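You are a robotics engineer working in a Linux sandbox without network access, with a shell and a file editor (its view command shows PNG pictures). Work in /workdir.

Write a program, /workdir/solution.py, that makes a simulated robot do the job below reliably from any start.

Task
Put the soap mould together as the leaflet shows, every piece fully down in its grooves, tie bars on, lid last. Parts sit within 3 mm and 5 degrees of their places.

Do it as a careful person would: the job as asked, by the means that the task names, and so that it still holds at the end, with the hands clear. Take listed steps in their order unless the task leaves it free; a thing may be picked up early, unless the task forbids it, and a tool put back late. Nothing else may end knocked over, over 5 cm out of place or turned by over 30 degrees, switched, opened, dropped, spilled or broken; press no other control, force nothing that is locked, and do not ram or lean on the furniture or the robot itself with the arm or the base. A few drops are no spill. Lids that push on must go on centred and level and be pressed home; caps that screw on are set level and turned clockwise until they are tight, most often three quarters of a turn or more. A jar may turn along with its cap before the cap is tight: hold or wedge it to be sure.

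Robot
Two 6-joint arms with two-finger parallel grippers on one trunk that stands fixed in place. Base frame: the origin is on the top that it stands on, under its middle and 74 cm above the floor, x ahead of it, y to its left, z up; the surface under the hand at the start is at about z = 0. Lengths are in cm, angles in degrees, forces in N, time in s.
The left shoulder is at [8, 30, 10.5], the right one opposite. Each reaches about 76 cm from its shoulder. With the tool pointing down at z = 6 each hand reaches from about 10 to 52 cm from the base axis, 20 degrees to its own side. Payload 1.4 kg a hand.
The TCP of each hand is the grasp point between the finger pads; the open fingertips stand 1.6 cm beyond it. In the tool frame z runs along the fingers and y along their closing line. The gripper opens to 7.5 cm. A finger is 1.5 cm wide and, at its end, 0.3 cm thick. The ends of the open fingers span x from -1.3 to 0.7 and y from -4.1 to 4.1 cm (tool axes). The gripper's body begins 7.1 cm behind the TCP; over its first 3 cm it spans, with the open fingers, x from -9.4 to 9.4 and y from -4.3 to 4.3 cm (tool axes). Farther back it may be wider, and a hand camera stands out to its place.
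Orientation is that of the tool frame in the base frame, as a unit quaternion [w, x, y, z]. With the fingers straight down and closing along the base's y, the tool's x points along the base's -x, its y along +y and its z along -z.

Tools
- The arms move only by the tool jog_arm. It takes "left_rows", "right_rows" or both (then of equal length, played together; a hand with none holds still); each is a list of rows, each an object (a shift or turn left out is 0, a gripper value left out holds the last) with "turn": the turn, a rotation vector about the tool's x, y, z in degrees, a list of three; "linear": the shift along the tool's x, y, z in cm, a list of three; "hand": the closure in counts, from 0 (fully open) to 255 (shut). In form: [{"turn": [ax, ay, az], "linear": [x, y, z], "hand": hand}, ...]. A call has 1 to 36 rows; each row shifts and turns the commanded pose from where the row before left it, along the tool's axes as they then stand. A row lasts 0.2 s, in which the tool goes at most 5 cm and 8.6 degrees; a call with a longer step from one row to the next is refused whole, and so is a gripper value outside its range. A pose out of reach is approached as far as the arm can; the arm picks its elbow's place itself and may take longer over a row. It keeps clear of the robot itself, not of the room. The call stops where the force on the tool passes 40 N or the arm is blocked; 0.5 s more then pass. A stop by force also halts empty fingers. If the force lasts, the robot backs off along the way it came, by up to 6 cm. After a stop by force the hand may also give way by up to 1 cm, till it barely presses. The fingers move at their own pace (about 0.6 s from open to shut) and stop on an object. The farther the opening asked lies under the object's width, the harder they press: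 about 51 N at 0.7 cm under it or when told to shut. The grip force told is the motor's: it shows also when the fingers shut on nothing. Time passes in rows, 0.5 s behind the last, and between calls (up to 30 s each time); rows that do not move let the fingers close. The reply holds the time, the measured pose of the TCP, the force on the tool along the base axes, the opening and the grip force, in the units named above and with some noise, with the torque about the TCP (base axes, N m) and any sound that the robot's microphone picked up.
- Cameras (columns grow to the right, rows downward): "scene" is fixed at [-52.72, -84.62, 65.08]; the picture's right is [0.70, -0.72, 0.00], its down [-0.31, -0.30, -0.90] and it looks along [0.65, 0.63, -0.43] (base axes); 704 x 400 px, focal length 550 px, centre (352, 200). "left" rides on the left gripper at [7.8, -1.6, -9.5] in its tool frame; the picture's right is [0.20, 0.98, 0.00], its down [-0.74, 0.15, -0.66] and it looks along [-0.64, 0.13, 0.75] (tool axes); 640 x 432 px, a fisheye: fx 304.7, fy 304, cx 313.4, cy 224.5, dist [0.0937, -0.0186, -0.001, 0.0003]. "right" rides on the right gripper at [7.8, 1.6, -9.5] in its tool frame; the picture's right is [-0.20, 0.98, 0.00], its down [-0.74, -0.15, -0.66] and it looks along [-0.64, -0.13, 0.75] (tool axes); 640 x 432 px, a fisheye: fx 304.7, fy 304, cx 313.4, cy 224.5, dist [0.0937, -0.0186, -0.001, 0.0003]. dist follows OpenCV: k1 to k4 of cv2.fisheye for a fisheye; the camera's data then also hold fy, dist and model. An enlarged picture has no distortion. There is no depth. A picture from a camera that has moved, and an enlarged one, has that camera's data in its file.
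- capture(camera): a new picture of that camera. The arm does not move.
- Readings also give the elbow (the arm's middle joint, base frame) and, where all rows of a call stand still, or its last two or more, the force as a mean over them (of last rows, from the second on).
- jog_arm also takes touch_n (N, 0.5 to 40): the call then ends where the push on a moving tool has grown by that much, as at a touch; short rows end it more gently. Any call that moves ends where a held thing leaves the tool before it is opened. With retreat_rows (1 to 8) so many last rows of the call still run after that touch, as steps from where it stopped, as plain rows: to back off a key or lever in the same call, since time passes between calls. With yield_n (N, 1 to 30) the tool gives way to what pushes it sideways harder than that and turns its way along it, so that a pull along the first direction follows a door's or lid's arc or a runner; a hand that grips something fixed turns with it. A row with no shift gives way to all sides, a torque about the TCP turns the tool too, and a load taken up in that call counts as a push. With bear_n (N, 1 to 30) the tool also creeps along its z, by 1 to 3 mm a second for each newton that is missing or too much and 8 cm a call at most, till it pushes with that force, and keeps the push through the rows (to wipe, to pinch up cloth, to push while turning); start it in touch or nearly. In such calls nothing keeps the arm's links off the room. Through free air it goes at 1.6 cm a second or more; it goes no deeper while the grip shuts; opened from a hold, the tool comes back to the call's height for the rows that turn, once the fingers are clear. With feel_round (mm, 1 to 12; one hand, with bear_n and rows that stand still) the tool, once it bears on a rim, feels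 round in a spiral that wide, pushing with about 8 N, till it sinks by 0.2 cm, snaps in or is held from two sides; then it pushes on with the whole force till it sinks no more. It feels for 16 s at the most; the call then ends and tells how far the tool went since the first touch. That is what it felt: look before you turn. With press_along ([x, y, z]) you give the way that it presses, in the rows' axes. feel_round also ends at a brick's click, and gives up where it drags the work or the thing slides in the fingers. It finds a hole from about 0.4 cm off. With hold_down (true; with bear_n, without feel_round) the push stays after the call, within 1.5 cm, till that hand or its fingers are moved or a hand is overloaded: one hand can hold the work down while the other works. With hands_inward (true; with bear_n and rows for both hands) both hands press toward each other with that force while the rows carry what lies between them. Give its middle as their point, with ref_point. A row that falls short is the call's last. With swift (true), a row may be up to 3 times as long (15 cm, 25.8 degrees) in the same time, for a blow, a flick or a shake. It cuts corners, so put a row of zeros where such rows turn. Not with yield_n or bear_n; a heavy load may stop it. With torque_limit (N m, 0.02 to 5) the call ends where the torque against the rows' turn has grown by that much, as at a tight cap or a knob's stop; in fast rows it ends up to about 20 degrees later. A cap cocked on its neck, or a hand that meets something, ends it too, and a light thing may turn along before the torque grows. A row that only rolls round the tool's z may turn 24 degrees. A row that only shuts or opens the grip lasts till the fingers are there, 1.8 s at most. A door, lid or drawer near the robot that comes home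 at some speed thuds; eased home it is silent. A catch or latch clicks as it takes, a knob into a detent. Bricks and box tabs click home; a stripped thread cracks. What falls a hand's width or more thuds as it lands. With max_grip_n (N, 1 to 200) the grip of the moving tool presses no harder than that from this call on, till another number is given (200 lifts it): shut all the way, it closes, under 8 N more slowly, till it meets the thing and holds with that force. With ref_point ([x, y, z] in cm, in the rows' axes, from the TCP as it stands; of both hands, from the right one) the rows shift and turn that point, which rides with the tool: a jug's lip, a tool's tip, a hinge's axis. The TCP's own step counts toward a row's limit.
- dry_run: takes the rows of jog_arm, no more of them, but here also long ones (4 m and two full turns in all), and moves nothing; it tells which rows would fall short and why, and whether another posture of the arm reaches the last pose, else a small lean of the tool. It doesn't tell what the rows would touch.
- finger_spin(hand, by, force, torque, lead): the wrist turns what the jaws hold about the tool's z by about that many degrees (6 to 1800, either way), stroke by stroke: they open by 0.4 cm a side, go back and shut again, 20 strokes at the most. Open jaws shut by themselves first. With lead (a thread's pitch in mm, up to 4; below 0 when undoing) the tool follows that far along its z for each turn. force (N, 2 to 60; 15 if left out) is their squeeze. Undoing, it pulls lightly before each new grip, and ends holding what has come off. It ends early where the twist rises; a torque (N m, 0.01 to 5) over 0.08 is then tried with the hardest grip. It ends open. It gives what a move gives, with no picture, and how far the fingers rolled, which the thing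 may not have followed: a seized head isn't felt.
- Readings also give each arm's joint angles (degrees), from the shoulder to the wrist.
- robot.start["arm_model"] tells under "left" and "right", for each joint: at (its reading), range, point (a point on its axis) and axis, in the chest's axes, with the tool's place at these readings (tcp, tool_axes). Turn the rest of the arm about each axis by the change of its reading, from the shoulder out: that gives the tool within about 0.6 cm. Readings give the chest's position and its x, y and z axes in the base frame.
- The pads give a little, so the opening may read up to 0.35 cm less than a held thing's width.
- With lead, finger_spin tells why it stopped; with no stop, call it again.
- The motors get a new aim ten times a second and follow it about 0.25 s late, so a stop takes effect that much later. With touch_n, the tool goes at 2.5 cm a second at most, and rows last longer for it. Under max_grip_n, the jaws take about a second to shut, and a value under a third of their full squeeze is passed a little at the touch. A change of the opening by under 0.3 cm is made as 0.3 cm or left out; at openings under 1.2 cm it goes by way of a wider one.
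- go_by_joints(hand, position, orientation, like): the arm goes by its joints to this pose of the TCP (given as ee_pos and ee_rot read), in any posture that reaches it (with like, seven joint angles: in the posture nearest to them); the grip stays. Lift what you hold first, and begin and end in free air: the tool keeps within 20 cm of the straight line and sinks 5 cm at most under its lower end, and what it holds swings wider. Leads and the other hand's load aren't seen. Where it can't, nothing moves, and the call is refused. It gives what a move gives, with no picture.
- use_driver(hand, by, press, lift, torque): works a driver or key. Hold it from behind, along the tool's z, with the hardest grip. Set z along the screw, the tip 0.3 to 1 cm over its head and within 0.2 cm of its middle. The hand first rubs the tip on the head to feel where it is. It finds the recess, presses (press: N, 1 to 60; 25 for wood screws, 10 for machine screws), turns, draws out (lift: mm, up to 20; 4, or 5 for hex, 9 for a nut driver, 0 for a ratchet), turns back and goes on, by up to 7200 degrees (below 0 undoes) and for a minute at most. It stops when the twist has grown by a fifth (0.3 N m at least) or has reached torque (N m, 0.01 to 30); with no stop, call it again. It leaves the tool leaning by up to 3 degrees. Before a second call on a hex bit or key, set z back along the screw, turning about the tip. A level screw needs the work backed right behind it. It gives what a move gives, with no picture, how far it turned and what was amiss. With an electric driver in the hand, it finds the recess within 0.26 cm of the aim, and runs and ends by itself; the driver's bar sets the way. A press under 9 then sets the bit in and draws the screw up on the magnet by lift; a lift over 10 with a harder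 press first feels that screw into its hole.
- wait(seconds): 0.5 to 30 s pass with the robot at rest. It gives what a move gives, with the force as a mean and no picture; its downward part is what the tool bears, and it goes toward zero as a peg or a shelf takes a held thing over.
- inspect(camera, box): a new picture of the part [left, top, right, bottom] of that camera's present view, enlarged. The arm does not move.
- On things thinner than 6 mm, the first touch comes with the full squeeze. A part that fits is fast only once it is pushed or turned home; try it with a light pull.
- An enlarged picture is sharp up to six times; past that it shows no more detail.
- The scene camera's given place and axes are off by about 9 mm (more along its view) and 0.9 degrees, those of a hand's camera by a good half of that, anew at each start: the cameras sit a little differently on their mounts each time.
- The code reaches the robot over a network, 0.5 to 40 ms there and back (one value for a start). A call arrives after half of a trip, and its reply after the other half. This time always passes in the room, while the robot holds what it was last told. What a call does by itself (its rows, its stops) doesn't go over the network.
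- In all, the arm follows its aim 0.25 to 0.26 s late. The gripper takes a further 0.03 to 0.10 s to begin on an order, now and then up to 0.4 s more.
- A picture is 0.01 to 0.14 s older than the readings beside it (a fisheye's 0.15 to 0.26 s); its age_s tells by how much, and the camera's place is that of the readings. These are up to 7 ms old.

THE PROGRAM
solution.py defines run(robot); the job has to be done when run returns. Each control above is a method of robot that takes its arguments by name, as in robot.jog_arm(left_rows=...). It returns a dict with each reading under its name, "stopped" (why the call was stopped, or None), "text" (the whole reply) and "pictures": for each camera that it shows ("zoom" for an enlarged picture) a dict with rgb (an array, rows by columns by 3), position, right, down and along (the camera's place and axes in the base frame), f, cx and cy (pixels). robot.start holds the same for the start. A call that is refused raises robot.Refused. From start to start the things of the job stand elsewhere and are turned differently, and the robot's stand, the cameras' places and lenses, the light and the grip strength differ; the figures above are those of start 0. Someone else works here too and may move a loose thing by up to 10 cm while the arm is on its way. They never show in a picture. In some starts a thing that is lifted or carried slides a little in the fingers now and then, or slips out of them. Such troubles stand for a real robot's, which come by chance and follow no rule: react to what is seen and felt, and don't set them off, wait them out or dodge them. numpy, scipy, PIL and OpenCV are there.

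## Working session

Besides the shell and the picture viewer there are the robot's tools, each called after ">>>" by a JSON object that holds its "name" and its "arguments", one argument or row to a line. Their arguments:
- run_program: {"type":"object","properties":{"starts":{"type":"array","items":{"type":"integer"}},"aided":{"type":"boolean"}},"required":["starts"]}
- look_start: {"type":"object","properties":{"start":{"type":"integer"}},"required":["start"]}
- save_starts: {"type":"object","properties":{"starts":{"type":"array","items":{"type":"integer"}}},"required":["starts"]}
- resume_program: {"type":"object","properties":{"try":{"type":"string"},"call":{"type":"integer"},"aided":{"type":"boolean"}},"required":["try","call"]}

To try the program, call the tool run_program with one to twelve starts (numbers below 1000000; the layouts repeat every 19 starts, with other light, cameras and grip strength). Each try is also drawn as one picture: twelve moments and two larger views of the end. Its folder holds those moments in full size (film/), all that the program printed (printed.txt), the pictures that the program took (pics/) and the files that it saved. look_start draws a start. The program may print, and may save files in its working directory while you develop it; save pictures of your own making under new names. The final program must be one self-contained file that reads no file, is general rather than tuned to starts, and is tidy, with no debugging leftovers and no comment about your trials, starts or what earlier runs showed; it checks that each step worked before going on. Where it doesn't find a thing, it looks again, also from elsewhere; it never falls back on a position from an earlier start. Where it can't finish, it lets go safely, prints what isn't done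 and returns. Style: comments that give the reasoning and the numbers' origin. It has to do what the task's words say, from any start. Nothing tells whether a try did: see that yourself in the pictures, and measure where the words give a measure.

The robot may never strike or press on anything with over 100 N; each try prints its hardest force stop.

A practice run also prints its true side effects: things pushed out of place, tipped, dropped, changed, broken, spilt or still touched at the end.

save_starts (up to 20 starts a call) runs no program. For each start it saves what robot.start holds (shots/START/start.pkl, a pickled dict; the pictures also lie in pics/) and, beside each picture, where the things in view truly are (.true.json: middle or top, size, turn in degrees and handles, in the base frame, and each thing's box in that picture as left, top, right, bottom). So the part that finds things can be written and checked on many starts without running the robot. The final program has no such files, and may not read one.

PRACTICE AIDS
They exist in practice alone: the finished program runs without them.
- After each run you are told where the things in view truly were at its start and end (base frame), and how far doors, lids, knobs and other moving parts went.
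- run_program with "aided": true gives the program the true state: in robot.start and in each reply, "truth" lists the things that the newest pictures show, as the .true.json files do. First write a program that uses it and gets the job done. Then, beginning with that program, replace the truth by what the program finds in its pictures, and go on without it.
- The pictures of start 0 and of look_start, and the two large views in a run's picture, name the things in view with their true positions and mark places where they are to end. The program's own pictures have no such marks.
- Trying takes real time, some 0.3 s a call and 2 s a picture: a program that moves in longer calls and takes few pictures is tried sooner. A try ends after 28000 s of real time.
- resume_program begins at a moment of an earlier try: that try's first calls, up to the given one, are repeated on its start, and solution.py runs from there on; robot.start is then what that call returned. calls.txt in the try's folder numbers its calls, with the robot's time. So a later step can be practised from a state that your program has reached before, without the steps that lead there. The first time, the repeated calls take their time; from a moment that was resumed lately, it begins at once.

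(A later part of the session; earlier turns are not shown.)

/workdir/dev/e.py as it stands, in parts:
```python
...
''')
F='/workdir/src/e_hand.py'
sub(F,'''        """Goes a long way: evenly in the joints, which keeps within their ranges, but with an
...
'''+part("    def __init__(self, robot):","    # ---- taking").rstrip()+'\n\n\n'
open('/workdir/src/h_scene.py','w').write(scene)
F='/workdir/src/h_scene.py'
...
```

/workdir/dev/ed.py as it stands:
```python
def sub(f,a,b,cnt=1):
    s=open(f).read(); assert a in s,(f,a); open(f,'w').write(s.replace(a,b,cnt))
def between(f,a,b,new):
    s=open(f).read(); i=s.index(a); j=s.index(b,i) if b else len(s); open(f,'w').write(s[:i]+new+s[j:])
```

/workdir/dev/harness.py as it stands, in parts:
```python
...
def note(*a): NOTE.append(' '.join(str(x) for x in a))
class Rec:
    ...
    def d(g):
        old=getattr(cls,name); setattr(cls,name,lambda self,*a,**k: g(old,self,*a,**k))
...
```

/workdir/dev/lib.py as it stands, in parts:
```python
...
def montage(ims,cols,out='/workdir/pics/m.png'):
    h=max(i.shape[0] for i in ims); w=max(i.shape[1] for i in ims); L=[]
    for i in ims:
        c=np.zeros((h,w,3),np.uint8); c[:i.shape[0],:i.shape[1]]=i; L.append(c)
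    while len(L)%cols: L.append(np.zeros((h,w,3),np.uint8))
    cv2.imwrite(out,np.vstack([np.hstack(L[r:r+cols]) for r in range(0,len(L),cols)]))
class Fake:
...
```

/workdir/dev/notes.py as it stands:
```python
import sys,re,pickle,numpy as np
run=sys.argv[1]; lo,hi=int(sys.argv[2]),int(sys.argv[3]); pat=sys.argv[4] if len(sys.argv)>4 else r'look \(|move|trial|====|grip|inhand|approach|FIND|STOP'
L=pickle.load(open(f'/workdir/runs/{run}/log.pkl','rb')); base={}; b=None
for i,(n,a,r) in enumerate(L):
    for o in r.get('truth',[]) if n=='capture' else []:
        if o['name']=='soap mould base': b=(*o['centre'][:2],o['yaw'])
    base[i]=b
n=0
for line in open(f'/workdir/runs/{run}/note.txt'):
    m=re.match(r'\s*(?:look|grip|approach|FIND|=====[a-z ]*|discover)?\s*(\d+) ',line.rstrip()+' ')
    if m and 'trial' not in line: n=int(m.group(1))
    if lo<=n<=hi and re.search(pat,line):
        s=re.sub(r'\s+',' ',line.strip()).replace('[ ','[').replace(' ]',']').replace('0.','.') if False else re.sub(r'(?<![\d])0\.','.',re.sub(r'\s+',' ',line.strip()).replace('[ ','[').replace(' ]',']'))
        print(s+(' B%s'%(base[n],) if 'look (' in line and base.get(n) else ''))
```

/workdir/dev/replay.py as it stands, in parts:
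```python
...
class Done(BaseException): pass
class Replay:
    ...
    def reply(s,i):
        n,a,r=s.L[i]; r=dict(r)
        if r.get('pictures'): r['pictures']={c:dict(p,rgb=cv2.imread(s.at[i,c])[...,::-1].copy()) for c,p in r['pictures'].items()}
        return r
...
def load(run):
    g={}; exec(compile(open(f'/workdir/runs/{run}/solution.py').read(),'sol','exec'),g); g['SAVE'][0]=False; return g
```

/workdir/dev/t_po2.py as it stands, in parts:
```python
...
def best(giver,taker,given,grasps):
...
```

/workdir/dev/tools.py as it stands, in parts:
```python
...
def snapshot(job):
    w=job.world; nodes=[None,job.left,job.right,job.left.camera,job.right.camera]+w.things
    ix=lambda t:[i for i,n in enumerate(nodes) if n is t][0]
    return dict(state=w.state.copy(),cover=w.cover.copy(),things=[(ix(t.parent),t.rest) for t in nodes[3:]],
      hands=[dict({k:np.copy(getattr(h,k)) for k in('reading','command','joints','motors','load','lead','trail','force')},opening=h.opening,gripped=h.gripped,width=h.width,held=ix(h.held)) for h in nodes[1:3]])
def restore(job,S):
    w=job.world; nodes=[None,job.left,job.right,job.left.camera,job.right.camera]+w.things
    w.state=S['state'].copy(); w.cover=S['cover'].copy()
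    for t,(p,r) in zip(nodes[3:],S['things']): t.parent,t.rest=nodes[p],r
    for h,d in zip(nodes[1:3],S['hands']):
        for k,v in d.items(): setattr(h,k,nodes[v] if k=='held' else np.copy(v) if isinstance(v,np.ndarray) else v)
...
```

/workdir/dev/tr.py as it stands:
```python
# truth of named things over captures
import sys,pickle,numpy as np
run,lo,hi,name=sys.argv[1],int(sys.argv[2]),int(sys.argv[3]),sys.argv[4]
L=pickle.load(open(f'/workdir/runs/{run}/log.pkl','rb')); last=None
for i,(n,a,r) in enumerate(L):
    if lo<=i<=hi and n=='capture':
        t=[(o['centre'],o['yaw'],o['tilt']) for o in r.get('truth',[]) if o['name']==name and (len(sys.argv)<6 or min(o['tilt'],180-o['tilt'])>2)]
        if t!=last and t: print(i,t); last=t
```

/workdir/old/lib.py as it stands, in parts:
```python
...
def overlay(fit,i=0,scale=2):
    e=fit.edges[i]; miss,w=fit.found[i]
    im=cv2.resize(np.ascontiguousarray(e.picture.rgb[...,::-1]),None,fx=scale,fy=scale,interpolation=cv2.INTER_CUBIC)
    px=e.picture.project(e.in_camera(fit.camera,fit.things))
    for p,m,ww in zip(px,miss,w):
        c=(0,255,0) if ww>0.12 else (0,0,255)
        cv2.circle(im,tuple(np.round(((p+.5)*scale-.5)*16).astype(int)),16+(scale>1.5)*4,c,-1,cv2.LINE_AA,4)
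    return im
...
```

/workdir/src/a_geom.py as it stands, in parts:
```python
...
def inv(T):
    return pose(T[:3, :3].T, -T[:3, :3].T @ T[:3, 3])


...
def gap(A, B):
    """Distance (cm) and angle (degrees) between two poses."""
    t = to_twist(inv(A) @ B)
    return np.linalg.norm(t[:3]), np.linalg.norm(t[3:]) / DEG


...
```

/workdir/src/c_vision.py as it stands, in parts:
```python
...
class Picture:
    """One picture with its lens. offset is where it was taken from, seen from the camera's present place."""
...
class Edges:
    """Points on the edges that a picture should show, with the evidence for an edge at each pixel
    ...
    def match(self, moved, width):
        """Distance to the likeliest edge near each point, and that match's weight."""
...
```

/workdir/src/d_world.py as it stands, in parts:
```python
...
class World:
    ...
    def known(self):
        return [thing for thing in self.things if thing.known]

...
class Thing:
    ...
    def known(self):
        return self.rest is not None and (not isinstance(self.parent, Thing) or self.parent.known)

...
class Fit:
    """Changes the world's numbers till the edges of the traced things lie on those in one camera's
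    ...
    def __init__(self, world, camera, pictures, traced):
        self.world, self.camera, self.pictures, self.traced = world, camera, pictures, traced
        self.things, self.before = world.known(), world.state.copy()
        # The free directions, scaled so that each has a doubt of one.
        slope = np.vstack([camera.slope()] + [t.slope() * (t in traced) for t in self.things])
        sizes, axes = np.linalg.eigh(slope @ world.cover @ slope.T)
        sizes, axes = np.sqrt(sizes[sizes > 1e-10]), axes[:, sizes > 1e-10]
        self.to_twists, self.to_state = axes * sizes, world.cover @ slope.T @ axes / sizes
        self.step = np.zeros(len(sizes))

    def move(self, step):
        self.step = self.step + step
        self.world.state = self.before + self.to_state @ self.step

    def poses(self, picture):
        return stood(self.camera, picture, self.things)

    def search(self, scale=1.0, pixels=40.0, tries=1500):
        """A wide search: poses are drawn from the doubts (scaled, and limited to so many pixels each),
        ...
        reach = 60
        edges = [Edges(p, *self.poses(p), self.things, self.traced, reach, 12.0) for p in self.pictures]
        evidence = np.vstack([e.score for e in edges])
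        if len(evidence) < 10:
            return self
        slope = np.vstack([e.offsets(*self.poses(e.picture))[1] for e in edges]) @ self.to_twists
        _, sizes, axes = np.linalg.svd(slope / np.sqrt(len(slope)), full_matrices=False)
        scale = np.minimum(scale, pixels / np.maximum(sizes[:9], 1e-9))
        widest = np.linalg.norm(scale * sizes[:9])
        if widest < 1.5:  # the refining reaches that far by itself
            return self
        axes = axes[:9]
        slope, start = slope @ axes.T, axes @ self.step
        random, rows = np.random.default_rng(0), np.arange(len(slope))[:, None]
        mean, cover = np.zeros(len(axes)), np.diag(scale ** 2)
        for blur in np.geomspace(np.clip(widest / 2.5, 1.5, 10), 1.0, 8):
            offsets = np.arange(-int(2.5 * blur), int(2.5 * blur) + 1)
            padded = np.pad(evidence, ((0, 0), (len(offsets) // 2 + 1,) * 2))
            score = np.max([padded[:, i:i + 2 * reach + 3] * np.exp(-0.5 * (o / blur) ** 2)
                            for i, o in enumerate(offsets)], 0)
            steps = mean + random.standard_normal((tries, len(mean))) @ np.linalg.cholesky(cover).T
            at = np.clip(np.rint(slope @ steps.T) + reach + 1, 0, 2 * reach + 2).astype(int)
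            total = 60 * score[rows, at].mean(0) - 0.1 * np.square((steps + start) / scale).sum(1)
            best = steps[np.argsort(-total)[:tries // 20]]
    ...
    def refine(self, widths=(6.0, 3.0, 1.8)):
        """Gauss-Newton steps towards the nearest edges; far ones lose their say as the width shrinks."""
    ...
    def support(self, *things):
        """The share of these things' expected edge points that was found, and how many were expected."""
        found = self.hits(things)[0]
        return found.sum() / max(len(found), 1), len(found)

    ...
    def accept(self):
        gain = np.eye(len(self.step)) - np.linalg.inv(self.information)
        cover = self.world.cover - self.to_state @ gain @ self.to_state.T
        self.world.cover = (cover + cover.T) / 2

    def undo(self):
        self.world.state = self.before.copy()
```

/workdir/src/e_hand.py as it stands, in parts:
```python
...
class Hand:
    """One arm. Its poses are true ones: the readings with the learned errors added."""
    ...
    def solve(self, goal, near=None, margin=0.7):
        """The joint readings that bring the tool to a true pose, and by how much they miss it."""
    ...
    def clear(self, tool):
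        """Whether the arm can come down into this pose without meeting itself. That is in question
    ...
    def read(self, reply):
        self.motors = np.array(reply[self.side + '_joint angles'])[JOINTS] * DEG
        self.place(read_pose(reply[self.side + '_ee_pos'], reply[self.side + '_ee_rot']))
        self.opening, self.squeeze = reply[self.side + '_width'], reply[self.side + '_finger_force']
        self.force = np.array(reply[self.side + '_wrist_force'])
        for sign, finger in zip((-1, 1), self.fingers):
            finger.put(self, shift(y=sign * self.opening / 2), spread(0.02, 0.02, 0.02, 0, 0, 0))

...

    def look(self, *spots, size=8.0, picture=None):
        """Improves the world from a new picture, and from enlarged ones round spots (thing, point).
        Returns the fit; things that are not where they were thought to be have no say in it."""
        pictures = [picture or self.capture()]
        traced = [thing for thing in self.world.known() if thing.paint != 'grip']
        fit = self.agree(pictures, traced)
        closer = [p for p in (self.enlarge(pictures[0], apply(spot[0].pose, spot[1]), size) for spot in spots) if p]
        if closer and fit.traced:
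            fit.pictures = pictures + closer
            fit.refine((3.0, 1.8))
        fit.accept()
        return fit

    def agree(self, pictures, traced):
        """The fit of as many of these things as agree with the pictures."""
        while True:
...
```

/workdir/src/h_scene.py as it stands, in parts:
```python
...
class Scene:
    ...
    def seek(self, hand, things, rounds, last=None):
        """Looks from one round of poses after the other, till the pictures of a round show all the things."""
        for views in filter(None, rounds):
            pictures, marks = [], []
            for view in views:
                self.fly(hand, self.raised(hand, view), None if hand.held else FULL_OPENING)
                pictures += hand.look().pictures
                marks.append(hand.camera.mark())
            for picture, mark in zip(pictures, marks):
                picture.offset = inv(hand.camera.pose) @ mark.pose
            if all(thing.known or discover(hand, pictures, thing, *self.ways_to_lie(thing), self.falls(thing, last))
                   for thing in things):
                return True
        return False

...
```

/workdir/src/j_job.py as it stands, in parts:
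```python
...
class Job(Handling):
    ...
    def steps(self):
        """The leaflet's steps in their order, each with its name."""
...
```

```bash
cd /workdir; python3 - <<'E'
import glob,re,numpy as np,collections
C=collections.Counter(); ex=collections.defaultdict(list)
for f in sorted(glob.glob('runs/02[4-9]*/note.txt')+glob.glob('runs/03*/note.txt')):
    run=f.split('/')[1]
    if run=='036_start105': continue
    step=''; lines=open(f).read().split('\n')
    for i,l in enumerate(lines):
        if l.startswith('====='): step=' '.join(l.split()[1:-1])
        m=re.match(r'\s+look (\d+) (\w+) ([\d.]+) (\d+) inn \[(.*?)\] chi ([\d.]+) ?(.*)',l)
        if m:
            nxt=next((x for x in lines[i+1:] if not re.match(r'\s+(look \d|hop|inhand)',x)),'')
            kind='approach' if 'approach' in nxt else 'seat' if 'look (' in nxt or 'sits' in nxt else 'other'
            C[step,kind]+=1
            for b in('stand','rack','base'):
                if "'%s'"%b in m[7]: C[step,kind,b]+=1; ex[step,kind,b].append((run,m[1]))
for k in sorted(C): print(k,C[k],ex[k][:3] if C[k]<30 else '')
E
```

```text
('divider', 'approach') 256 
('divider', 'approach', 'base') 8 [('031_start1', '543'), ('031_start1', '545'), ('032_start2', '328')]
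('divider', 'approach', 'stand') 4 [('031_start1', '384'), ('031_start1', '421'), ('031_start1', '460')]
('divider', 'other') 282 
('divider', 'other', 'base') 10 [('027_start11', '162'), ('027_start11', '301'), ('027_start11', '351')]
('divider', 'other', 'rack') 1 [('028_start3', '346')]
('divider', 'seat') 1280 
('divider', 'seat', 'base') 10 [('024_start18', '374'), ('027_start11', '216'), ('027_start11', '229')]
('divider', 'seat', 'rack') 1 [('024_start10', '418')]
('end board', 'approach') 223 
('end board', 'approach', 'base') 1 [('031_start6', '166')]
('end board', 'approach', 'rack') 8 [('026_start0', '109'), ('026_start15', '128'), ('028_start3', '109')]
('end board', 'other') 301 
('end board', 'other', 'base') 2 [('031_start2', '386'), ('031_start2', '416')]
('end board', 'other', 'rack') 1 [('028_start6', '156')]
('end board', 'seat') 538 
('end board', 'seat', 'base') 1 [('032_start2', '197')]
('end board', 'seat', 'rack') 2 [('027_start17', '193'), ('027_start17', '208')]
('finding the parts', 'other') 189 
('finding the parts', 'other', 'base') 4 [('024_start10', '5'), ('026_start0', '5'), ('027_start16', '5')]
('lid', 'approach') 56 
('lid', 'approach', 'base') 5 [('024_start0', '824'), ('030_start4', '705'), ('031_start1', '753')]
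('lid', 'other') 142 
('lid', 'other', 'base') 15 [('024_start10', '543'), ('024_start8', '612'), ('024_start8', '616')]
('lid', 'seat') 934 
('lid', 'seat', 'base') 16 [('026_start0', '860'), ('026_start0', '942'), ('026_start0', '1040')]
('lid', 'seat', 'rack') 12 [('026_start0', '910'), ('026_start0', '916'), ('026_start0', '922')]
('lid', 'seat', 'stand') 1 [('024_start5', '471')]
('placing the base', 'approach') 106 
('placing the base', 'approach', 'base') 1 [('034_start9', '46')]
('placing the base', 'approach', 'rack') 2 [('032_start6', '13'), ('032_start6', '15')]
('placing the base', 'approach', 'stand') 2 [('032_start6', '13'), ('032_start6', '15')]
('placing the base', 'other') 272 
('placing the base', 'other', 'rack') 7 [('024_start7', '42'), ('027_start13', '52'), ('032_start6', '24')]
('placing the base', 'other', 'stand') 3 [('026_start18', '24'), ('028_start1', '21'), ('036_start102', '30')]
('side', 'approach') 235 
('side', 'approach', 'base') 5 [('024_start5', '49'), ('031_start2', '57'), ('032_start2', '54')]
('side', 'other') 327 
('side', 'other', 'base') 15 [('024_start5', '84'), ('027_start9', '50'), ('031_start1', '98')]
('side', 'other', 'rack') 1 [('034_start9', '100')]
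('side', 'seat') 552 
('side', 'seat', 'base') 2 [('034_start2', '124'), ('035_start9', '70')]
('side', 'seat', 'stand') 5 [('035_start9', '74'), ('035_start9', '79'), ('035_start9', '84')]
('tie bar', 'approach') 123 
('tie bar', 'approach', 'base') 2 [('024_start18', '581'), ('027_start17', '525')]
('tie bar', 'approach', 'stand') 2 [('031_start1', '717'), ('031_start1', '719')]
('tie bar', 'other') 330 
('tie bar', 'other', 'base') 8 [('027_start11', '387'), ('027_start11', '413'), ('027_start17', '494')]
('tie bar', 'seat') 339 
('tie bar', 'seat', 'base') 5 [('026_start0', '604'), ('026_start18', '502'), ('027_start13', '472')]
```

```bash
cd /workdir; python3 - <<'E'
import sys; sys.path.insert(0,'dev')
from ed import *
sub('src/d_world.py',"        self.step = np.zeros(len(sizes))\n","        self.step, self.width = np.zeros(len(sizes)), 0.0  # width: over how many pixels it was searched\n")
sub('src/d_world.py',"        widest = np.linalg.norm(scale * sizes[:9])\n        if widest < 1.5:","        self.width = np.linalg.norm(scale * sizes[:9])\n        if self.width < 1.5:")
sub('src/d_world.py',"np.clip(widest / 2.5, 1.5, 10)","np.clip(self.width / 2.5, 1.5, 10)")
E
cat > dev/sv.py <<'E'
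# replay the first calls with the present code
from lib import *
class Loose(Replay):
    def __getattr__(s,name):
        def f(**k):
            if name=='dry_run': return {'text':''}
            if name=='jog_arm':
                if s.L[s.n+1][0]=='jog_arm': s.n+=1; s.last=s.n
                return s.reply(s.last)
            while s.L[s.n+1][0]!=name: s.n+=1
            s.n+=1
            if s.n>s.upto or s.L[s.n][1]['camera']!=k['camera']: raise Done()
            return s.reply(s.n)
        return f
from replay import Done
OUT=[]
_look=Hand.look
def look(h,*a,**k):
    fit=_look(h,*a,**k); drop=''.join(t.name[:2] for t in h.world.known() if t not in fit.traced and t.paint!='grip')
    OUT.append('%d:%.2f/%d w%.0f x%.0f%s'%(h.robot.n,*fit.support(),fit.width,np.linalg.norm(fit.step),' '+drop if drop else '')); return fit
Hand.look=look
for run in sys.argv[2:]:
    R=Loose(run,int(sys.argv[1])); OUT.clear(); job=Job(R)
    try:
        for n,s in job.steps(): s()
    except Done: pass
    except Trouble as t: OUT.append(str(t))
    print(run[4:],' | '.join(OUT),flush=True)
E
cd dev; ls ../runs | grep -E '^0(2[4-9]|3)' | awk -F_ '{a[$2]=$0} END{for(k in a)print a[k]}' | sort > /tmp/runs.txt; wc -l /tmp/runs.txt; (OMP_NUM_THREADS=1 python3 sv.py 16 $(head -13 /tmp/runs.txt) > /tmp/a.txt & OMP_NUM_THREADS=1 python3 sv.py 16 $(tail -n +14 /tmp/runs.txt) > /tmp/b.txt; wait); cat /tmp/a.txt /tmp/b.txt | cut -c1-190
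```

```text
25 /tmp/runs.txt
start10 3:0.00/0 w0 x0 | 5:0.84/70 w7 x4 | 8:0.99/340 w20 x2 | 10:1.00/174 w5 x2 | 13:0.96/547 w5 x4 | 15:0.96/405 w2 x2
start5 3:0.00/0 w0 x0 | 5:0.00/0 w0 x0 | 8:0.97/402 w19 x3 | 10:0.98/163 w6 x2 | 13:0.94/375 w4 x2 | 15:0.89/407 w2 x2
start0 3:0.00/0 w0 x0 | 5:0.00/0 w0 x0 ba | 8:0.80/327 w20 x4 | 10:0.81/197 w6 x2 | 13:0.88/478 w6 x6 | 15:0.93/373 w2 x4
start12 3:0.00/0 w0 x0 | 5:0.71/72 w7 x2 | 8:0.83/319 w20 x2 | 10:0.86/158 w6 x1 | 13:0.90/580 w5 x3 | 15:0.95/402 w1 x3
start15 3:0.00/0 w0 x0 | 5:0.84/137 w9 x2 | 8:0.91/246 w19 x3 | 10:0.94/140 w6 x3 | 13:0.87/442 w10 x3 | 15:0.81/372 w3 x3
start18 3:0.00/0 w0 x0 | 5:0.84/67 w8 x2 | 8:0.93/346 w19 x3 | 10:0.81/178 w5 x1 | 13:0.89/455 w8 x3 | 15:0.84/423 w3 x2
start7 3:0.00/0 w0 x0 | 5:0.88/124 w8 x2
start11 3:0.00/0 w0 x0 | 5:0.51/37 w16 x1 | 8:0.66/291 w20 x2 stlisisi | 10:0.86/196 w6 x3 | 13:0.90/431 w3 x4 bali | 15:0.84/344 w1 x3
start13 3:0.00/0 w0 x0 | 5:0.80/83 w7 x2 | 7:0.91/501 w1 x3 | 9:0.85/363 w1 x1 | 12:0.87/323 w19 x4 | 14:0.93/147 w6 x3
start14 3:0.00/0 w0 x0 | 5:0.85/119 w8 x4 | 8:0.86/355 w19 x5 | 10:0.86/99 w5 x2 | 13:0.91/336 w4 x5 stli | 15:0.97/253 w3 x3 stli
start16 3:0.00/0 w0 x0 | 5:0.89/101 w7 x3 | 8:0.84/380 w20 x4 | 10:0.84/147 w6 x1 | 13:0.96/647 w3 x4 | 15:0.98/582 w2 x3
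start17 3:0.00/0 w0 x0 | 5:0.83/103 w8 x2 | 8:0.88/285 w20 x2 | 10:0.92/110 w6 x2 | 13:0.90/623 w3 x4 | 15:0.91/497 w2 x3
start1 2:0.00/0 w0 x0 | 4:0.84/119 w7 x1 | 7:0.91/327 w18 x4 | 9:0.84/125 w5 x1 | 12:0.91/674 w7 x4 | 14:0.90/541 w2 x3 | 16:0.89/446 w3 x3
start3 3:0.00/0 w0 x0 | 5:0.00/0 w0 x0 ba | 7:0.87/573 w3 x2 | 10:0.85/357 w20 x4 | 12:0.86/153 w6 x3 | 15:0.93/539 w7 x8
start8 3:0.00/0 w0 x0 | 5:0.76/71 w7 x2 | 8:0.96/369 w20 x2 | 10:0.87/143 w6 x2 | 13:0.94/562 w5 x6 | 15:0.89/403 w2 x2
start6 3:0.00/0 w0 x0 | 5:0.79/28 w17 x3 | 8:0.88/322 w20 x3 | 10:0.86/201 w6 x1 | 13:0.95/656 w7 x3 | 15:0.95/628 w2 x3
start2 3:0.00/0 w0 x0 | 5:0.71/100 w6 x2 | 8:0.79/373 w19 x4 | 10:0.87/214 w6 x3 | 13:0.85/575 w5 x4 | 15:0.83/501 w2 x4
start4 3:0.00/0 w0 x0 | 5:0.99/145 w7 x3 | 8:0.89/323 w19 x3 | 10:0.93/178 w5 x2 | 13:0.92/555 w3 x4 | 15:0.92/520 w2 x3
start9 3:0.00/0 w0 x0 | 5:0.83/81 w8 x3 | 8:0.95/397 w19 x3 | 10:1.00/162 w5 x1 | 13:0.99/417 w4 x3 | 15:0.94/441 w2 x2
start100 3:0.00/0 w0 x0 | 5:0.00/0 w0 x0 | 8:0.82/429 w21 x4 | 10:0.93/129 w6 x2 | 13:0.93/419 w4 x2 | 15:0.92/416 w2 x3
start101 3:0.00/0 w0 x0 | 5:0.76/37 w7 x2 | 8:0.85/308 w20 x4 | 10:0.85/183 w6 x3 | 13:0.95/696 w5 x5 | 15:0.91/627 w2 x3
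start102 3:0.00/0 w0 x0 | 5:0.87/127 w8 x2 | 8:0.96/299 w19 x4 | 10:0.94/96 w5 x2 | 13:0.91/361 w8 x3 | 15:1.00/261 w3 x1
start103 3:0.00/0 w0 x0 | 5:0.80/66 w7 x2 | 8:0.93/330 w19 x3 | 10:0.98/158 w6 x2 | 13:0.96/518 w5 x4 | 15:0.96/357 w2 x2
start105 3:0.00/0 w0 x0 | 5:0.68/40 w7 x4 | 8:0.98/279 w20 x4 stlisi | 10:0.83/192 w5 x6 | 13:0.92/314 w13 x11 strali | 15:0.97/236 w3 x3 stli
start113 3:0.00/0 w0 x0 | 5:0.90/49 w8 x2 | 8:0.89/358 w19 x4 | 10:0.93/176 w5 x3 | 13:0.92/558 w7 x2 | 15:0.88/462 w2 x2
```

```bash
cd /workdir; python3 - <<'E'
import sys; sys.path.insert(0,'dev')
from ed import *
sub('src/e_hand.py',"""    def look(self, *spots, size=8.0, picture=None):
        \"\"\"Improves the world from a new picture, and from enlarged ones round spots (thing, point).
        Returns the fit; things that are not where they were thought to be have no say in it.\"\"\"
""","""    def look(self, *spots, size=8.0, picture=None, least=0):
        \"\"\"Improves the world from a new picture, and from enlarged ones round spots (thing, point).
        Returns the fit; things that are not where they were thought to be have no say in it.
        With fewer edge points than least, nothing is changed.\"\"\"
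""")
sub('src/e_hand.py',"""            fit.refine((3.0, 1.8))
        fit.accept()
""","""            fit.refine((3.0, 1.8))
        if fit.support()[1] < least:
            fit.undo()
        else:
            fit.accept()
""")
sub('src/h_scene.py',"                pictures += hand.look().pictures\n","                pictures += hand.look(least=150).pictures  # a corner of a thing is easily taken for another\n")
E
cd dev; (OMP_NUM_THREADS=1 python3 sv.py 24 $(head -13 /tmp/runs.txt) > /tmp/a.txt & OMP_NUM_THREADS=1 python3 sv.py 24 $(tail -n +14 /tmp/runs.txt) > /tmp/b.txt; wait); cat /tmp/a.txt /tmp/b.txt | sed 's/ [23]:0.00.0 w0 x0 |//; s/:0\././g' | cut -c1-190
```

```text
start10 5.84/70 w7 x4 | 8.98/344 w19 x6 | 10:1.00/174 w5 x2 | 13.96/548 w5 x6 | 15.96/403 w2 x2 | 17.99/354 w3 x2 | 22.98/341 w11 x4
start5 5.00/0 w0 x0 | 8.97/402 w19 x3 | 10.98/163 w6 x2 | 13.94/375 w4 x2 | 15.89/407 w2 x2 | 17.92/373 w3 x1 | 22:1.00/290 w13 x1 st
start0 5.00/0 w0 x0 ba | 8.80/327 w20 x4 | 10.81/197 w6 x2 | 13.88/478 w6 x6 | 15.93/373 w2 x4 | 17.95/301 w3 x3 | 23.93/291 w13 x7
start12 5.71/72 w7 x2 | 8.84/320 w20 x3 | 10.85/159 w6 x1 | 13.93/581 w5 x3 | 15.95/401 w1 x3 | 17.95/280 w1 x1 | 22.80/83 w1 x5 ba
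start15 5.84/137 w9 x2 | 8.95/235 w19 x3 | 10.98/141 w6 x3 | the base could not be brought within reach of both arms
start18 5.84/67 w8 x2 | 8.93/347 w20 x3 | 10.81/178 w5 x1
start7 5.88/124 w8 x2
start11 5.51/37 w16 x1 | 8.69/327 w20 x4 stsi | 10.78/196 w6 x3 | 13.89/423 w3 x7 bali | 15.83/344 w1 x3 | 17.74/243 w1 x2 | 23.77/229 w1 x8
start13 5.80/83 w7 x2
start14 5.85/119 w8 x4 | 8.92/365 w19 x3 | 10.96/99 w5 x3 | 13.92/532 w3 x8 | 15.91/435 w2 x4 | 17.91/412 w3 x3 | 22.88/368 w11 x4
start16 5.89/101 w7 x3 | 8.84/382 w20 x4 | 10.84/147 w6 x1 | 13.96/647 w3 x4 | 15.98/581 w2 x3 | 17.99/353 w3 x1 st | 22.90/448 w9 x4
start17 5.83/103 w8 x2 | 8.89/285 w20 x3 | 10.92/112 w6 x2 | 13.89/617 w3 x5 | 15.90/497 w2 x3 | 17.94/381 w3 x3 | 22.95/349 w11 x4 si
start1 4.84/119 w7 x1 | 7.42/50 w42 x4 balisi | 9.83/126 w17 x5 | 12.90/598 w12 x6 stli | 14.84/338 w1 x3 | 16.75/210 w1 x2 si | 21.74/214 w1 x7
start3 5.00/0 w0 x0 ba | 7.87/573 w3 x2 | 10.85/357 w20 x4 | 12.86/153 w6 x3 | 15.93/539 w7 x8 | 17.93/626 w2 x5 | 20.91/663 w2 x6
start8 5.76/71 w7 x2 | 8.96/370 w21 x4 | 10.88/143 w6 x2 | 13.93/558 w5 x5 | 15.89/400 w2 x2 | 17.94/310 w3 x1 | 24.93/313 w11 x7
start6 5.79/28 w17 x3 | 8.89/322 w20 x5 | 10.85/201 w6 x2 | 13.95/654 w7 x3 | 15.95/631 w2 x3 | 18.89/408 w3 x2 | 24.87/449 w12 x6
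start2 5.71/100 w6 x2 | 8.80/373 w19 x4 | 10.87/214 w6 x2 | 13.87/582 w5 x4 | 15.82/506 w2 x4 | 17.80/475 w2 x3 | 22.81/455 w9 x7
start4 5.99/145 w7 x3 | 8.90/325 w19 x4 | 10.93/176 w5 x3 | 13.92/550 w4 x5 | 15.91/517 w2 x2 | 17.90/446 w3 x3 | 23.87/378 w9 x6
start9 5.83/81 w8 x3 | 8.95/398 w19 x5 | 10:1.00/160 w5 x1 | 13.99/419 w4 x4 | 15.93/440 w2 x2 | 17.93/414 w3 x3 | 23.93/412 w10 x5
start100 5.00/0 w0 x0 | 8.82/429 w21 x4 | 10.93/129 w6 x2 | 13.93/419 w5 x2 | 15.91/418 w3 x3 | 17.85/411 w3 x4 | 23.94/300 w13 x6
start101 5.76/37 w7 x2 | 8.86/303 w20 x4 | 10.84/185 w6 x3 | 13.95/698 w5 x5 | 15.91/626 w2 x3 | 17.89/503 w3 x2 | 22.88/469 w10 x5
start102 5.87/127 w8 x2 | 8.94/296 w19 x6 | 10.97/96 w6 x3 | 13.90/366 w11 x5 | 15:1.00/263 w3 x1 | 17.86/333 w4 x0 | 22:1.00/239 w13 x1
start103 5.80/66 w7 x2 | 8.92/325 w19 x3 | 10.98/156 w5 x2 | 13.96/520 w5 x4 | 15.96/358 w2 x2 | 17:1.00/268 w3 x2 | 22:1.00/254 w11 x3
start105 5.68/40 w7 x4 | 8.94/338 w20 x4 | 10.99/171 w5 x3 | 13.93/609 w4 x8 | 15.89/365 w2 x3 | 18.88/325 w3 x3 | 23.89/342 w11 x7
start113 5.90/49 w8 x2 | 8.88/364 w19 x5 | 10.93/176 w5 x3 | 13.91/557 w7 x3 | 15.88/463 w2 x2 | 17.90/437 w3 x3 | 22.92/412 w12 x5
```

```bash
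cd /workdir/dev; python3 - <<'E'
from ed import *
sub('sv.py',"return fit\nHand.look","SAVE and cv2.imwrite('/tmp/v_%s_%d.png'%(run[4:],h.robot.n),overlay(fit,0,1)); return fit\nSAVE=1\nHand.look")
E
OMP_NUM_THREADS=1 python3 sv.py 16 027_start11 031_start1; rm -f ../pics/m.png; python3 - <<'E'
from lib import *
montage([cv2.resize(cv2.imread('/tmp/v_%s.png'%n),None,fx=.75,fy=.75,interpolation=cv2.INTER_AREA) for n in 'start11_3 start11_5 start11_8 start11_10 start11_13 start1_2 start1_4 start1_7 start1_12'.split()],3)
E
python3 notes.py 027_start11 0 16 . | cut -c1-140;  python3 tr.py 027_start11 0 16 'soap mould base'
```

```text
start11 3:0.00/0 w0 x0 | 5:0.51/37 w16 x1 | 8:0.69/327 w20 x4 stsi | 10:0.78/196 w6 x3 | 13:0.89/423 w3 x7 bali | 15:0.83/344 w1 x3
start1 2:0.00/0 w0 x0 | 4:0.84/119 w7 x1 | 7:0.42/50 w42 x4 balisi | 9:0.83/126 w17 x5 | 12:0.90/598 w12 x6 stli | 14:0.84/338 w1 x3 | 16:0.75/210 w1 x2 si
===== finding the parts 0
look 3 left .00 0 inn [. . . . . .] chi .0
discover 3 base True [30.45 .72 -.] -21 [. -. 1.]
look 5 left .51 37 inn [.01 -.13 -.22 .05 -.17 -.38] chi .6
discover 5 stand True [34.58 40.45 .] 2 [-. -. 1.]
discover 5 lid True [37.43 26.25 1.12] -6 [-.02 .18 .98]
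look 8 right .85 341 inn [-.05 -.48 -1.33 2.76 -.35 -1.27] chi 3.9
look 10 right .85 242 inn [-.52 .12 -.03 -.35 1.01 -.62] chi 3.4
discover 10 rack True [35.05 -27.44 .] -1 [-. -. 1.]
placed []
===== placing the base 10
reached 8 [-.1 .1 -.16 .14 -.33 .16] .16
look 13 right .93 662 inn [.1 .09 .44 -.05 -. -.29] chi 4.3
reached 3.8 [.07 .08 .05 -.07 .22 .06] -.05
look 15 right .90 581 inn [-.02 -.03 .01 .01 .17 -.15] chi 3.4
reached 0 [.1 .15 -.1 -.27 .09 -.06] .10
3 [([31.8, 2.3, 1.3], 163.0, 0)]
```

View /workdir/pics/m.png

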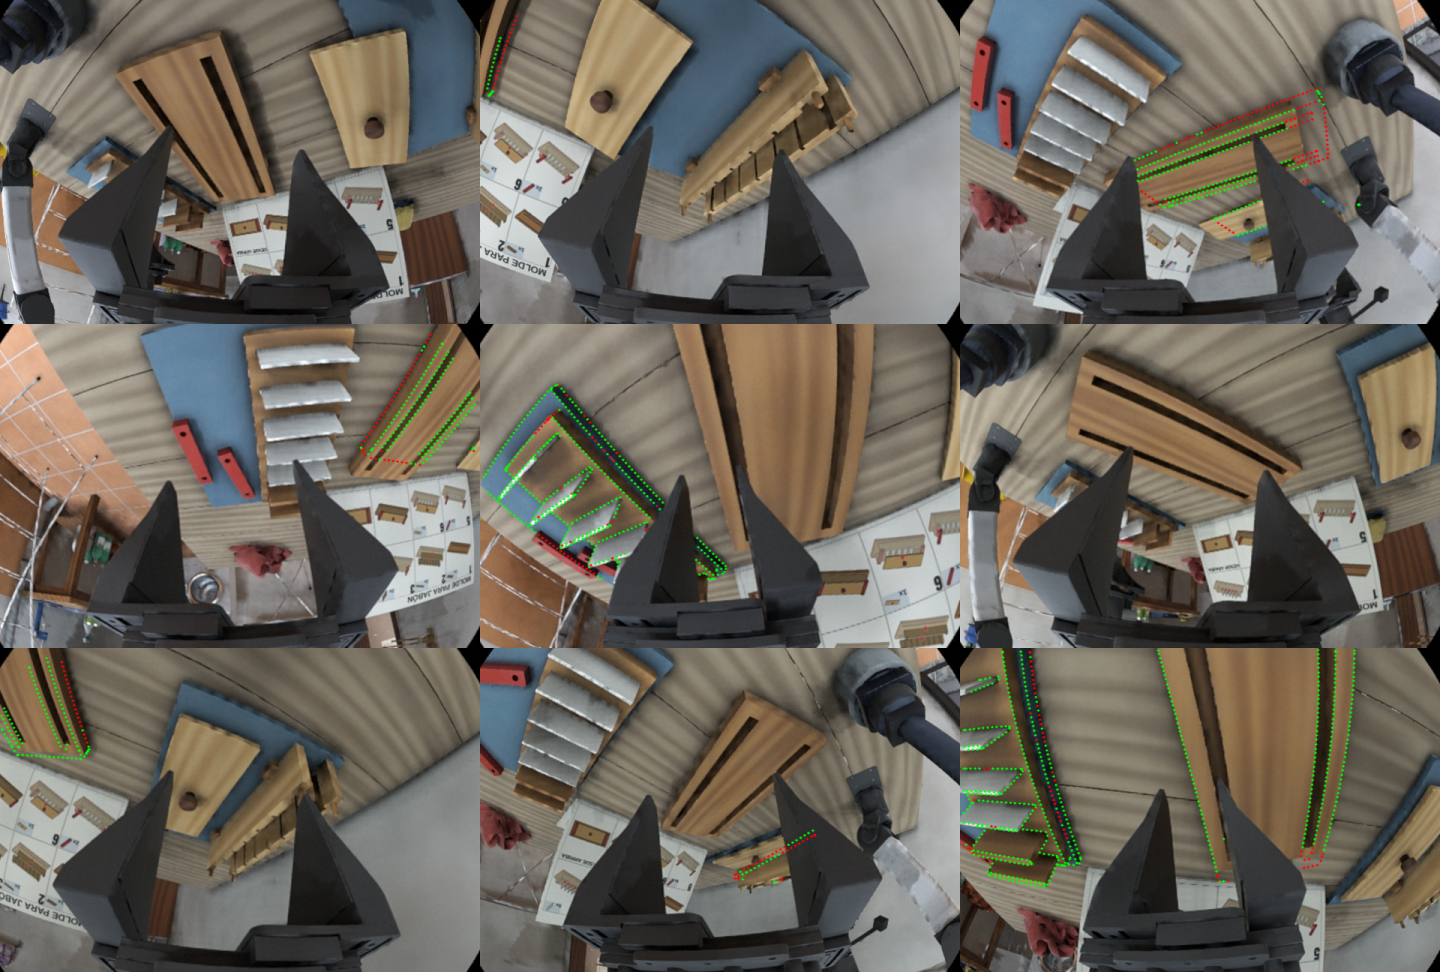

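```bash
cd /workdir/dev; cat > cases.py <<'E'
# collect wide-prior looks with their best solutions
import sys
runs=sys.argv[2:]; out=sys.argv[1]; sys.argv=sys.argv[:1]+['0']
exec(open('sv.py').read().split('OUT=[]')[0])
CASES=[]
def agree(h,pictures,traced):
    w=h.world; s0=w.state.copy(); best=None; snap=snapshot(job)
    f=Fit(w,h.camera,pictures,traced).search(); wide=f.width; f.undo()
    rng=np.random.default_rng(1)
    for k in range(10 if wide>2.8 else 1):
        f=Fit(w,h.camera,pictures,traced); f.move(rng.standard_normal(len(f.step))*(k>0)); f.search().refine(); sh,c=f.support()
        m=c*(sh-.5)-.3*f.step@f.step
        if best is None or m>best[0]: best=m,f,w.state.copy()
        f.undo()
    w.state=best[2]; f=best[1]
    if wide>2.8 and f.support()[1]>=150 and f.support()[0]>.75: CASES.append((run,h.robot.n,snap,best[2].copy(),f.support(),wide))
    return f
Hand.agree=agree
for run in runs:
    R=Loose(run,18); job=Job(R)
    try:
        for n,s in job.steps(): s()
    except (Done,Trouble): pass
pickle.dump(CASES,open(out,'wb')); print(len(CASES))
E
(OMP_NUM_THREADS=1 python3 cases.py /workdir/dev/cases_a.pkl $(head -13 /tmp/runs.txt) & OMP_NUM_THREADS=1 python3 cases.py /workdir/dev/cases_b.pkl $(tail -n +14 /tmp/runs.txt); wait)
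cat > bench.py <<'E'
from lib import *
if len(sys.argv)>3: exec(open(sys.argv[3]).read())
C=pickle.load(open(f'/workdir/dev/cases_{sys.argv[1]}.pkl','rb')); N=int(sys.argv[2]); jobs={}; res=[]; t0=time.process_time()
for ci,(run,n,snap,sol,sup,wide) in enumerate(C):
    if run not in jobs: R=Replay(run); jobs={run:(R,Job(Fake(R.start)))}
    R,job=jobs[run]; w=job.world; restore(job,snap); side=R.L[n][1]['camera']; h=getattr(job,side); p=Picture(R.reply(n)['pictures'][side])
    w.state=sol.copy(); want=inv(h.camera.pose)@job.base.pose
    e,V=np.linalg.eigh(w.cover); A=V*np.sqrt(np.maximum(e,0)); rng=np.random.default_rng(ci)
    for k in range(N):
        w.state=sol+1.2*A@rng.standard_normal(len(sol))
        f=h.agree([p],[t for t in w.known() if t.paint!='grip']); d,a=gap(want,inv(h.camera.pose)@job.base.pose)
        ok=d<.5 and a<1 and f.support()[0]>sup[0]-.06 and f.support()[1]>.85*sup[1]
        res.append((wide>15,ok,job.base in f.traced))
res=np.array(res)
for g in(1,0): r=res[res[:,0]==g]; print('wide' if g else 'mid',len(r),'bad',(~r[:,1]).sum(),'of which accepted',(~r[:,1]&r[:,2]).sum(),end='; ')
print('cpu %.2f'%((time.process_time()-t0)/len(res)))
E
cat > b2.sh <<'E'
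cd /workdir/dev; (OMP_NUM_THREADS=1 python3 bench.py a "$@" & OMP_NUM_THREADS=1 python3 bench.py b "$@"; wait)
E
bash b2.sh 5
```

```text
31
41
wide 55 bad 12 of which accepted 10; mid 100 bad 1 of which accepted 1; cpu 0.23Traceback (most recent call last):
  File "/workdir/dev/bench.py", line 7, in <module>
    w.state=sol.copy(); want=inv(h.camera.pose)@job.base.pose
                                                ^^^^^^^^^^^^^
  File "/workdir/src/d_world.py", line 79, in pose
    return self.local if self.parent is None else self.parent.pose @ self.local
           ^^^^^^^^^^
  File "/workdir/src/d_world.py", line 75, in local
    return self.rest @ from_twist(self.world.state[self.at])
           ~~~~~~~~~~^~~~~~~~~~~~~~~~~~~~~~~~~~~~~~~~~~~~~~~
ValueError: matmul: Input operand 0 does not have enough dimensions (has 0, gufunc core with signature (n?,k),(k,m?)->(n?,m?) requires 1)
```

```bash
cd /workdir/dev; python3 - <<'E'
from ed import *
sub('bench.py',"    w.state=sol.copy(); want","    if not job.base.known: continue\n    w.state=sol.copy(); want")
E
cat > v1.py <<'E'
import os
MIX=float(os.environ.get('MIX',.5)); ROUNDS=int(os.environ.get('ROUNDS',8)); CAPB=float(os.environ.get('CAPB',10)); REACH=int(os.environ.get('REACH',60)); LAM=float(os.environ.get('LAM',20)); DIV=float(os.environ.get('DIV',2.5))
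def search(self, scale=1.0, pixels=40.0, tries=1500):
        reach = REACH
        edges = [Edges(p, *self.poses(p), self.things, self.traced, reach, 12.0) for p in self.pictures]
        evidence = np.vstack([e.score for e in edges])
        if len(evidence) < 10:
            return self
        slope = np.vstack([e.offsets(*self.poses(e.picture))[1] for e in edges]) @ self.to_twists
        lever = (slope * np.linalg.solve(slope.T @ slope + LAM * np.eye(slope.shape[1]), slope.T).T).sum(1)
        say = (1-MIX) / len(slope) + MIX*lever / lever.sum()
        _, sizes, axes = np.linalg.svd(slope * np.sqrt(say)[:, None], full_matrices=False)
        scale = np.minimum(scale, pixels / np.maximum(sizes[:9], 1e-9))
        self.width = np.linalg.norm(scale * sizes[:9])
        if self.width < 1.5:  # the refining reaches that far by itself
            return self
        axes = axes[:9]
        slope, start = slope @ axes.T, axes @ self.step
        random, rows = np.random.default_rng(0), np.arange(len(slope))[:, None]
        mean, cover = np.zeros(len(axes)), np.diag(scale ** 2)
        for blur in np.geomspace(np.clip(self.width / DIV, 1.5, CAPB), 1.0, ROUNDS):
            offsets = np.arange(-int(2.5 * blur), int(2.5 * blur) + 1)
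            padded = np.pad(evidence, ((0, 0), (len(offsets) // 2 + 1,) * 2))
            score = np.max([padded[:, i:i + 2 * reach + 3] * np.exp(-0.5 * (o / blur) ** 2)
                            for i, o in enumerate(offsets)], 0)
            steps = mean + random.standard_normal((tries, len(mean))) @ np.linalg.cholesky(cover).T
            at = np.clip(np.rint(slope @ steps.T) + reach + 1, 0, 2 * reach + 2).astype(int)
            total = 60 * say @ score[rows, at] - 0.1 * np.square((steps + start) / scale).sum(1)
            best = steps[np.argsort(-total)[:tries // 20]]
            mean, cover = best.mean(0), 0.8 * np.cov(best.T) + 0.2 * cover
        self.move(mean @ axes)
        return self
Fit.search=search
E
echo base; bash b2.sh 5; for e in MIX=.5 MIX=1; do echo $e; env $e bash b2.sh 5 v1.py; done;  echo; MIX=1 ROUNDS=14 bash b2.sh 5 v1.py;  MIX=1 DIV=5 bash b2.sh 5 v1.py
```

```text
base
wide 55 bad 12 of which accepted 10; mid 100 bad 1 of which accepted 1; cpu 0.22
wide 60 bad 13 of which accepted 8; mid 140 bad 2 of which accepted 2; cpu 0.22
MIX=.5
wide 55 bad 14 of which accepted 12; mid 100 bad 1 of which accepted 1; cpu 0.20
wide 60 bad 12 of which accepted 9; mid 140 bad 2 of which accepted 2; cpu 0.20
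MIX=1
wide 55 bad 16 of which accepted 13; mid 100 bad 0 of which accepted 0; cpu 0.23
wide 60 bad 13 of which accepted 7; mid 140 bad 2 of which accepted 2; cpu 0.22

wide 55 bad 14 of which accepted 11; mid 100 bad 0 of which accepted 0; cpu 0.25
wide 60 bad 16 of which accepted 10; mid 140 bad 2 of which accepted 2; cpu 0.25
wide 55 bad 14 of which accepted 12; mid 100 bad 1 of which accepted 1; cpu 0.24
wide 60 bad 16 of which accepted 9; mid 140 bad 2 of which accepted 2; cpu 0.22
```

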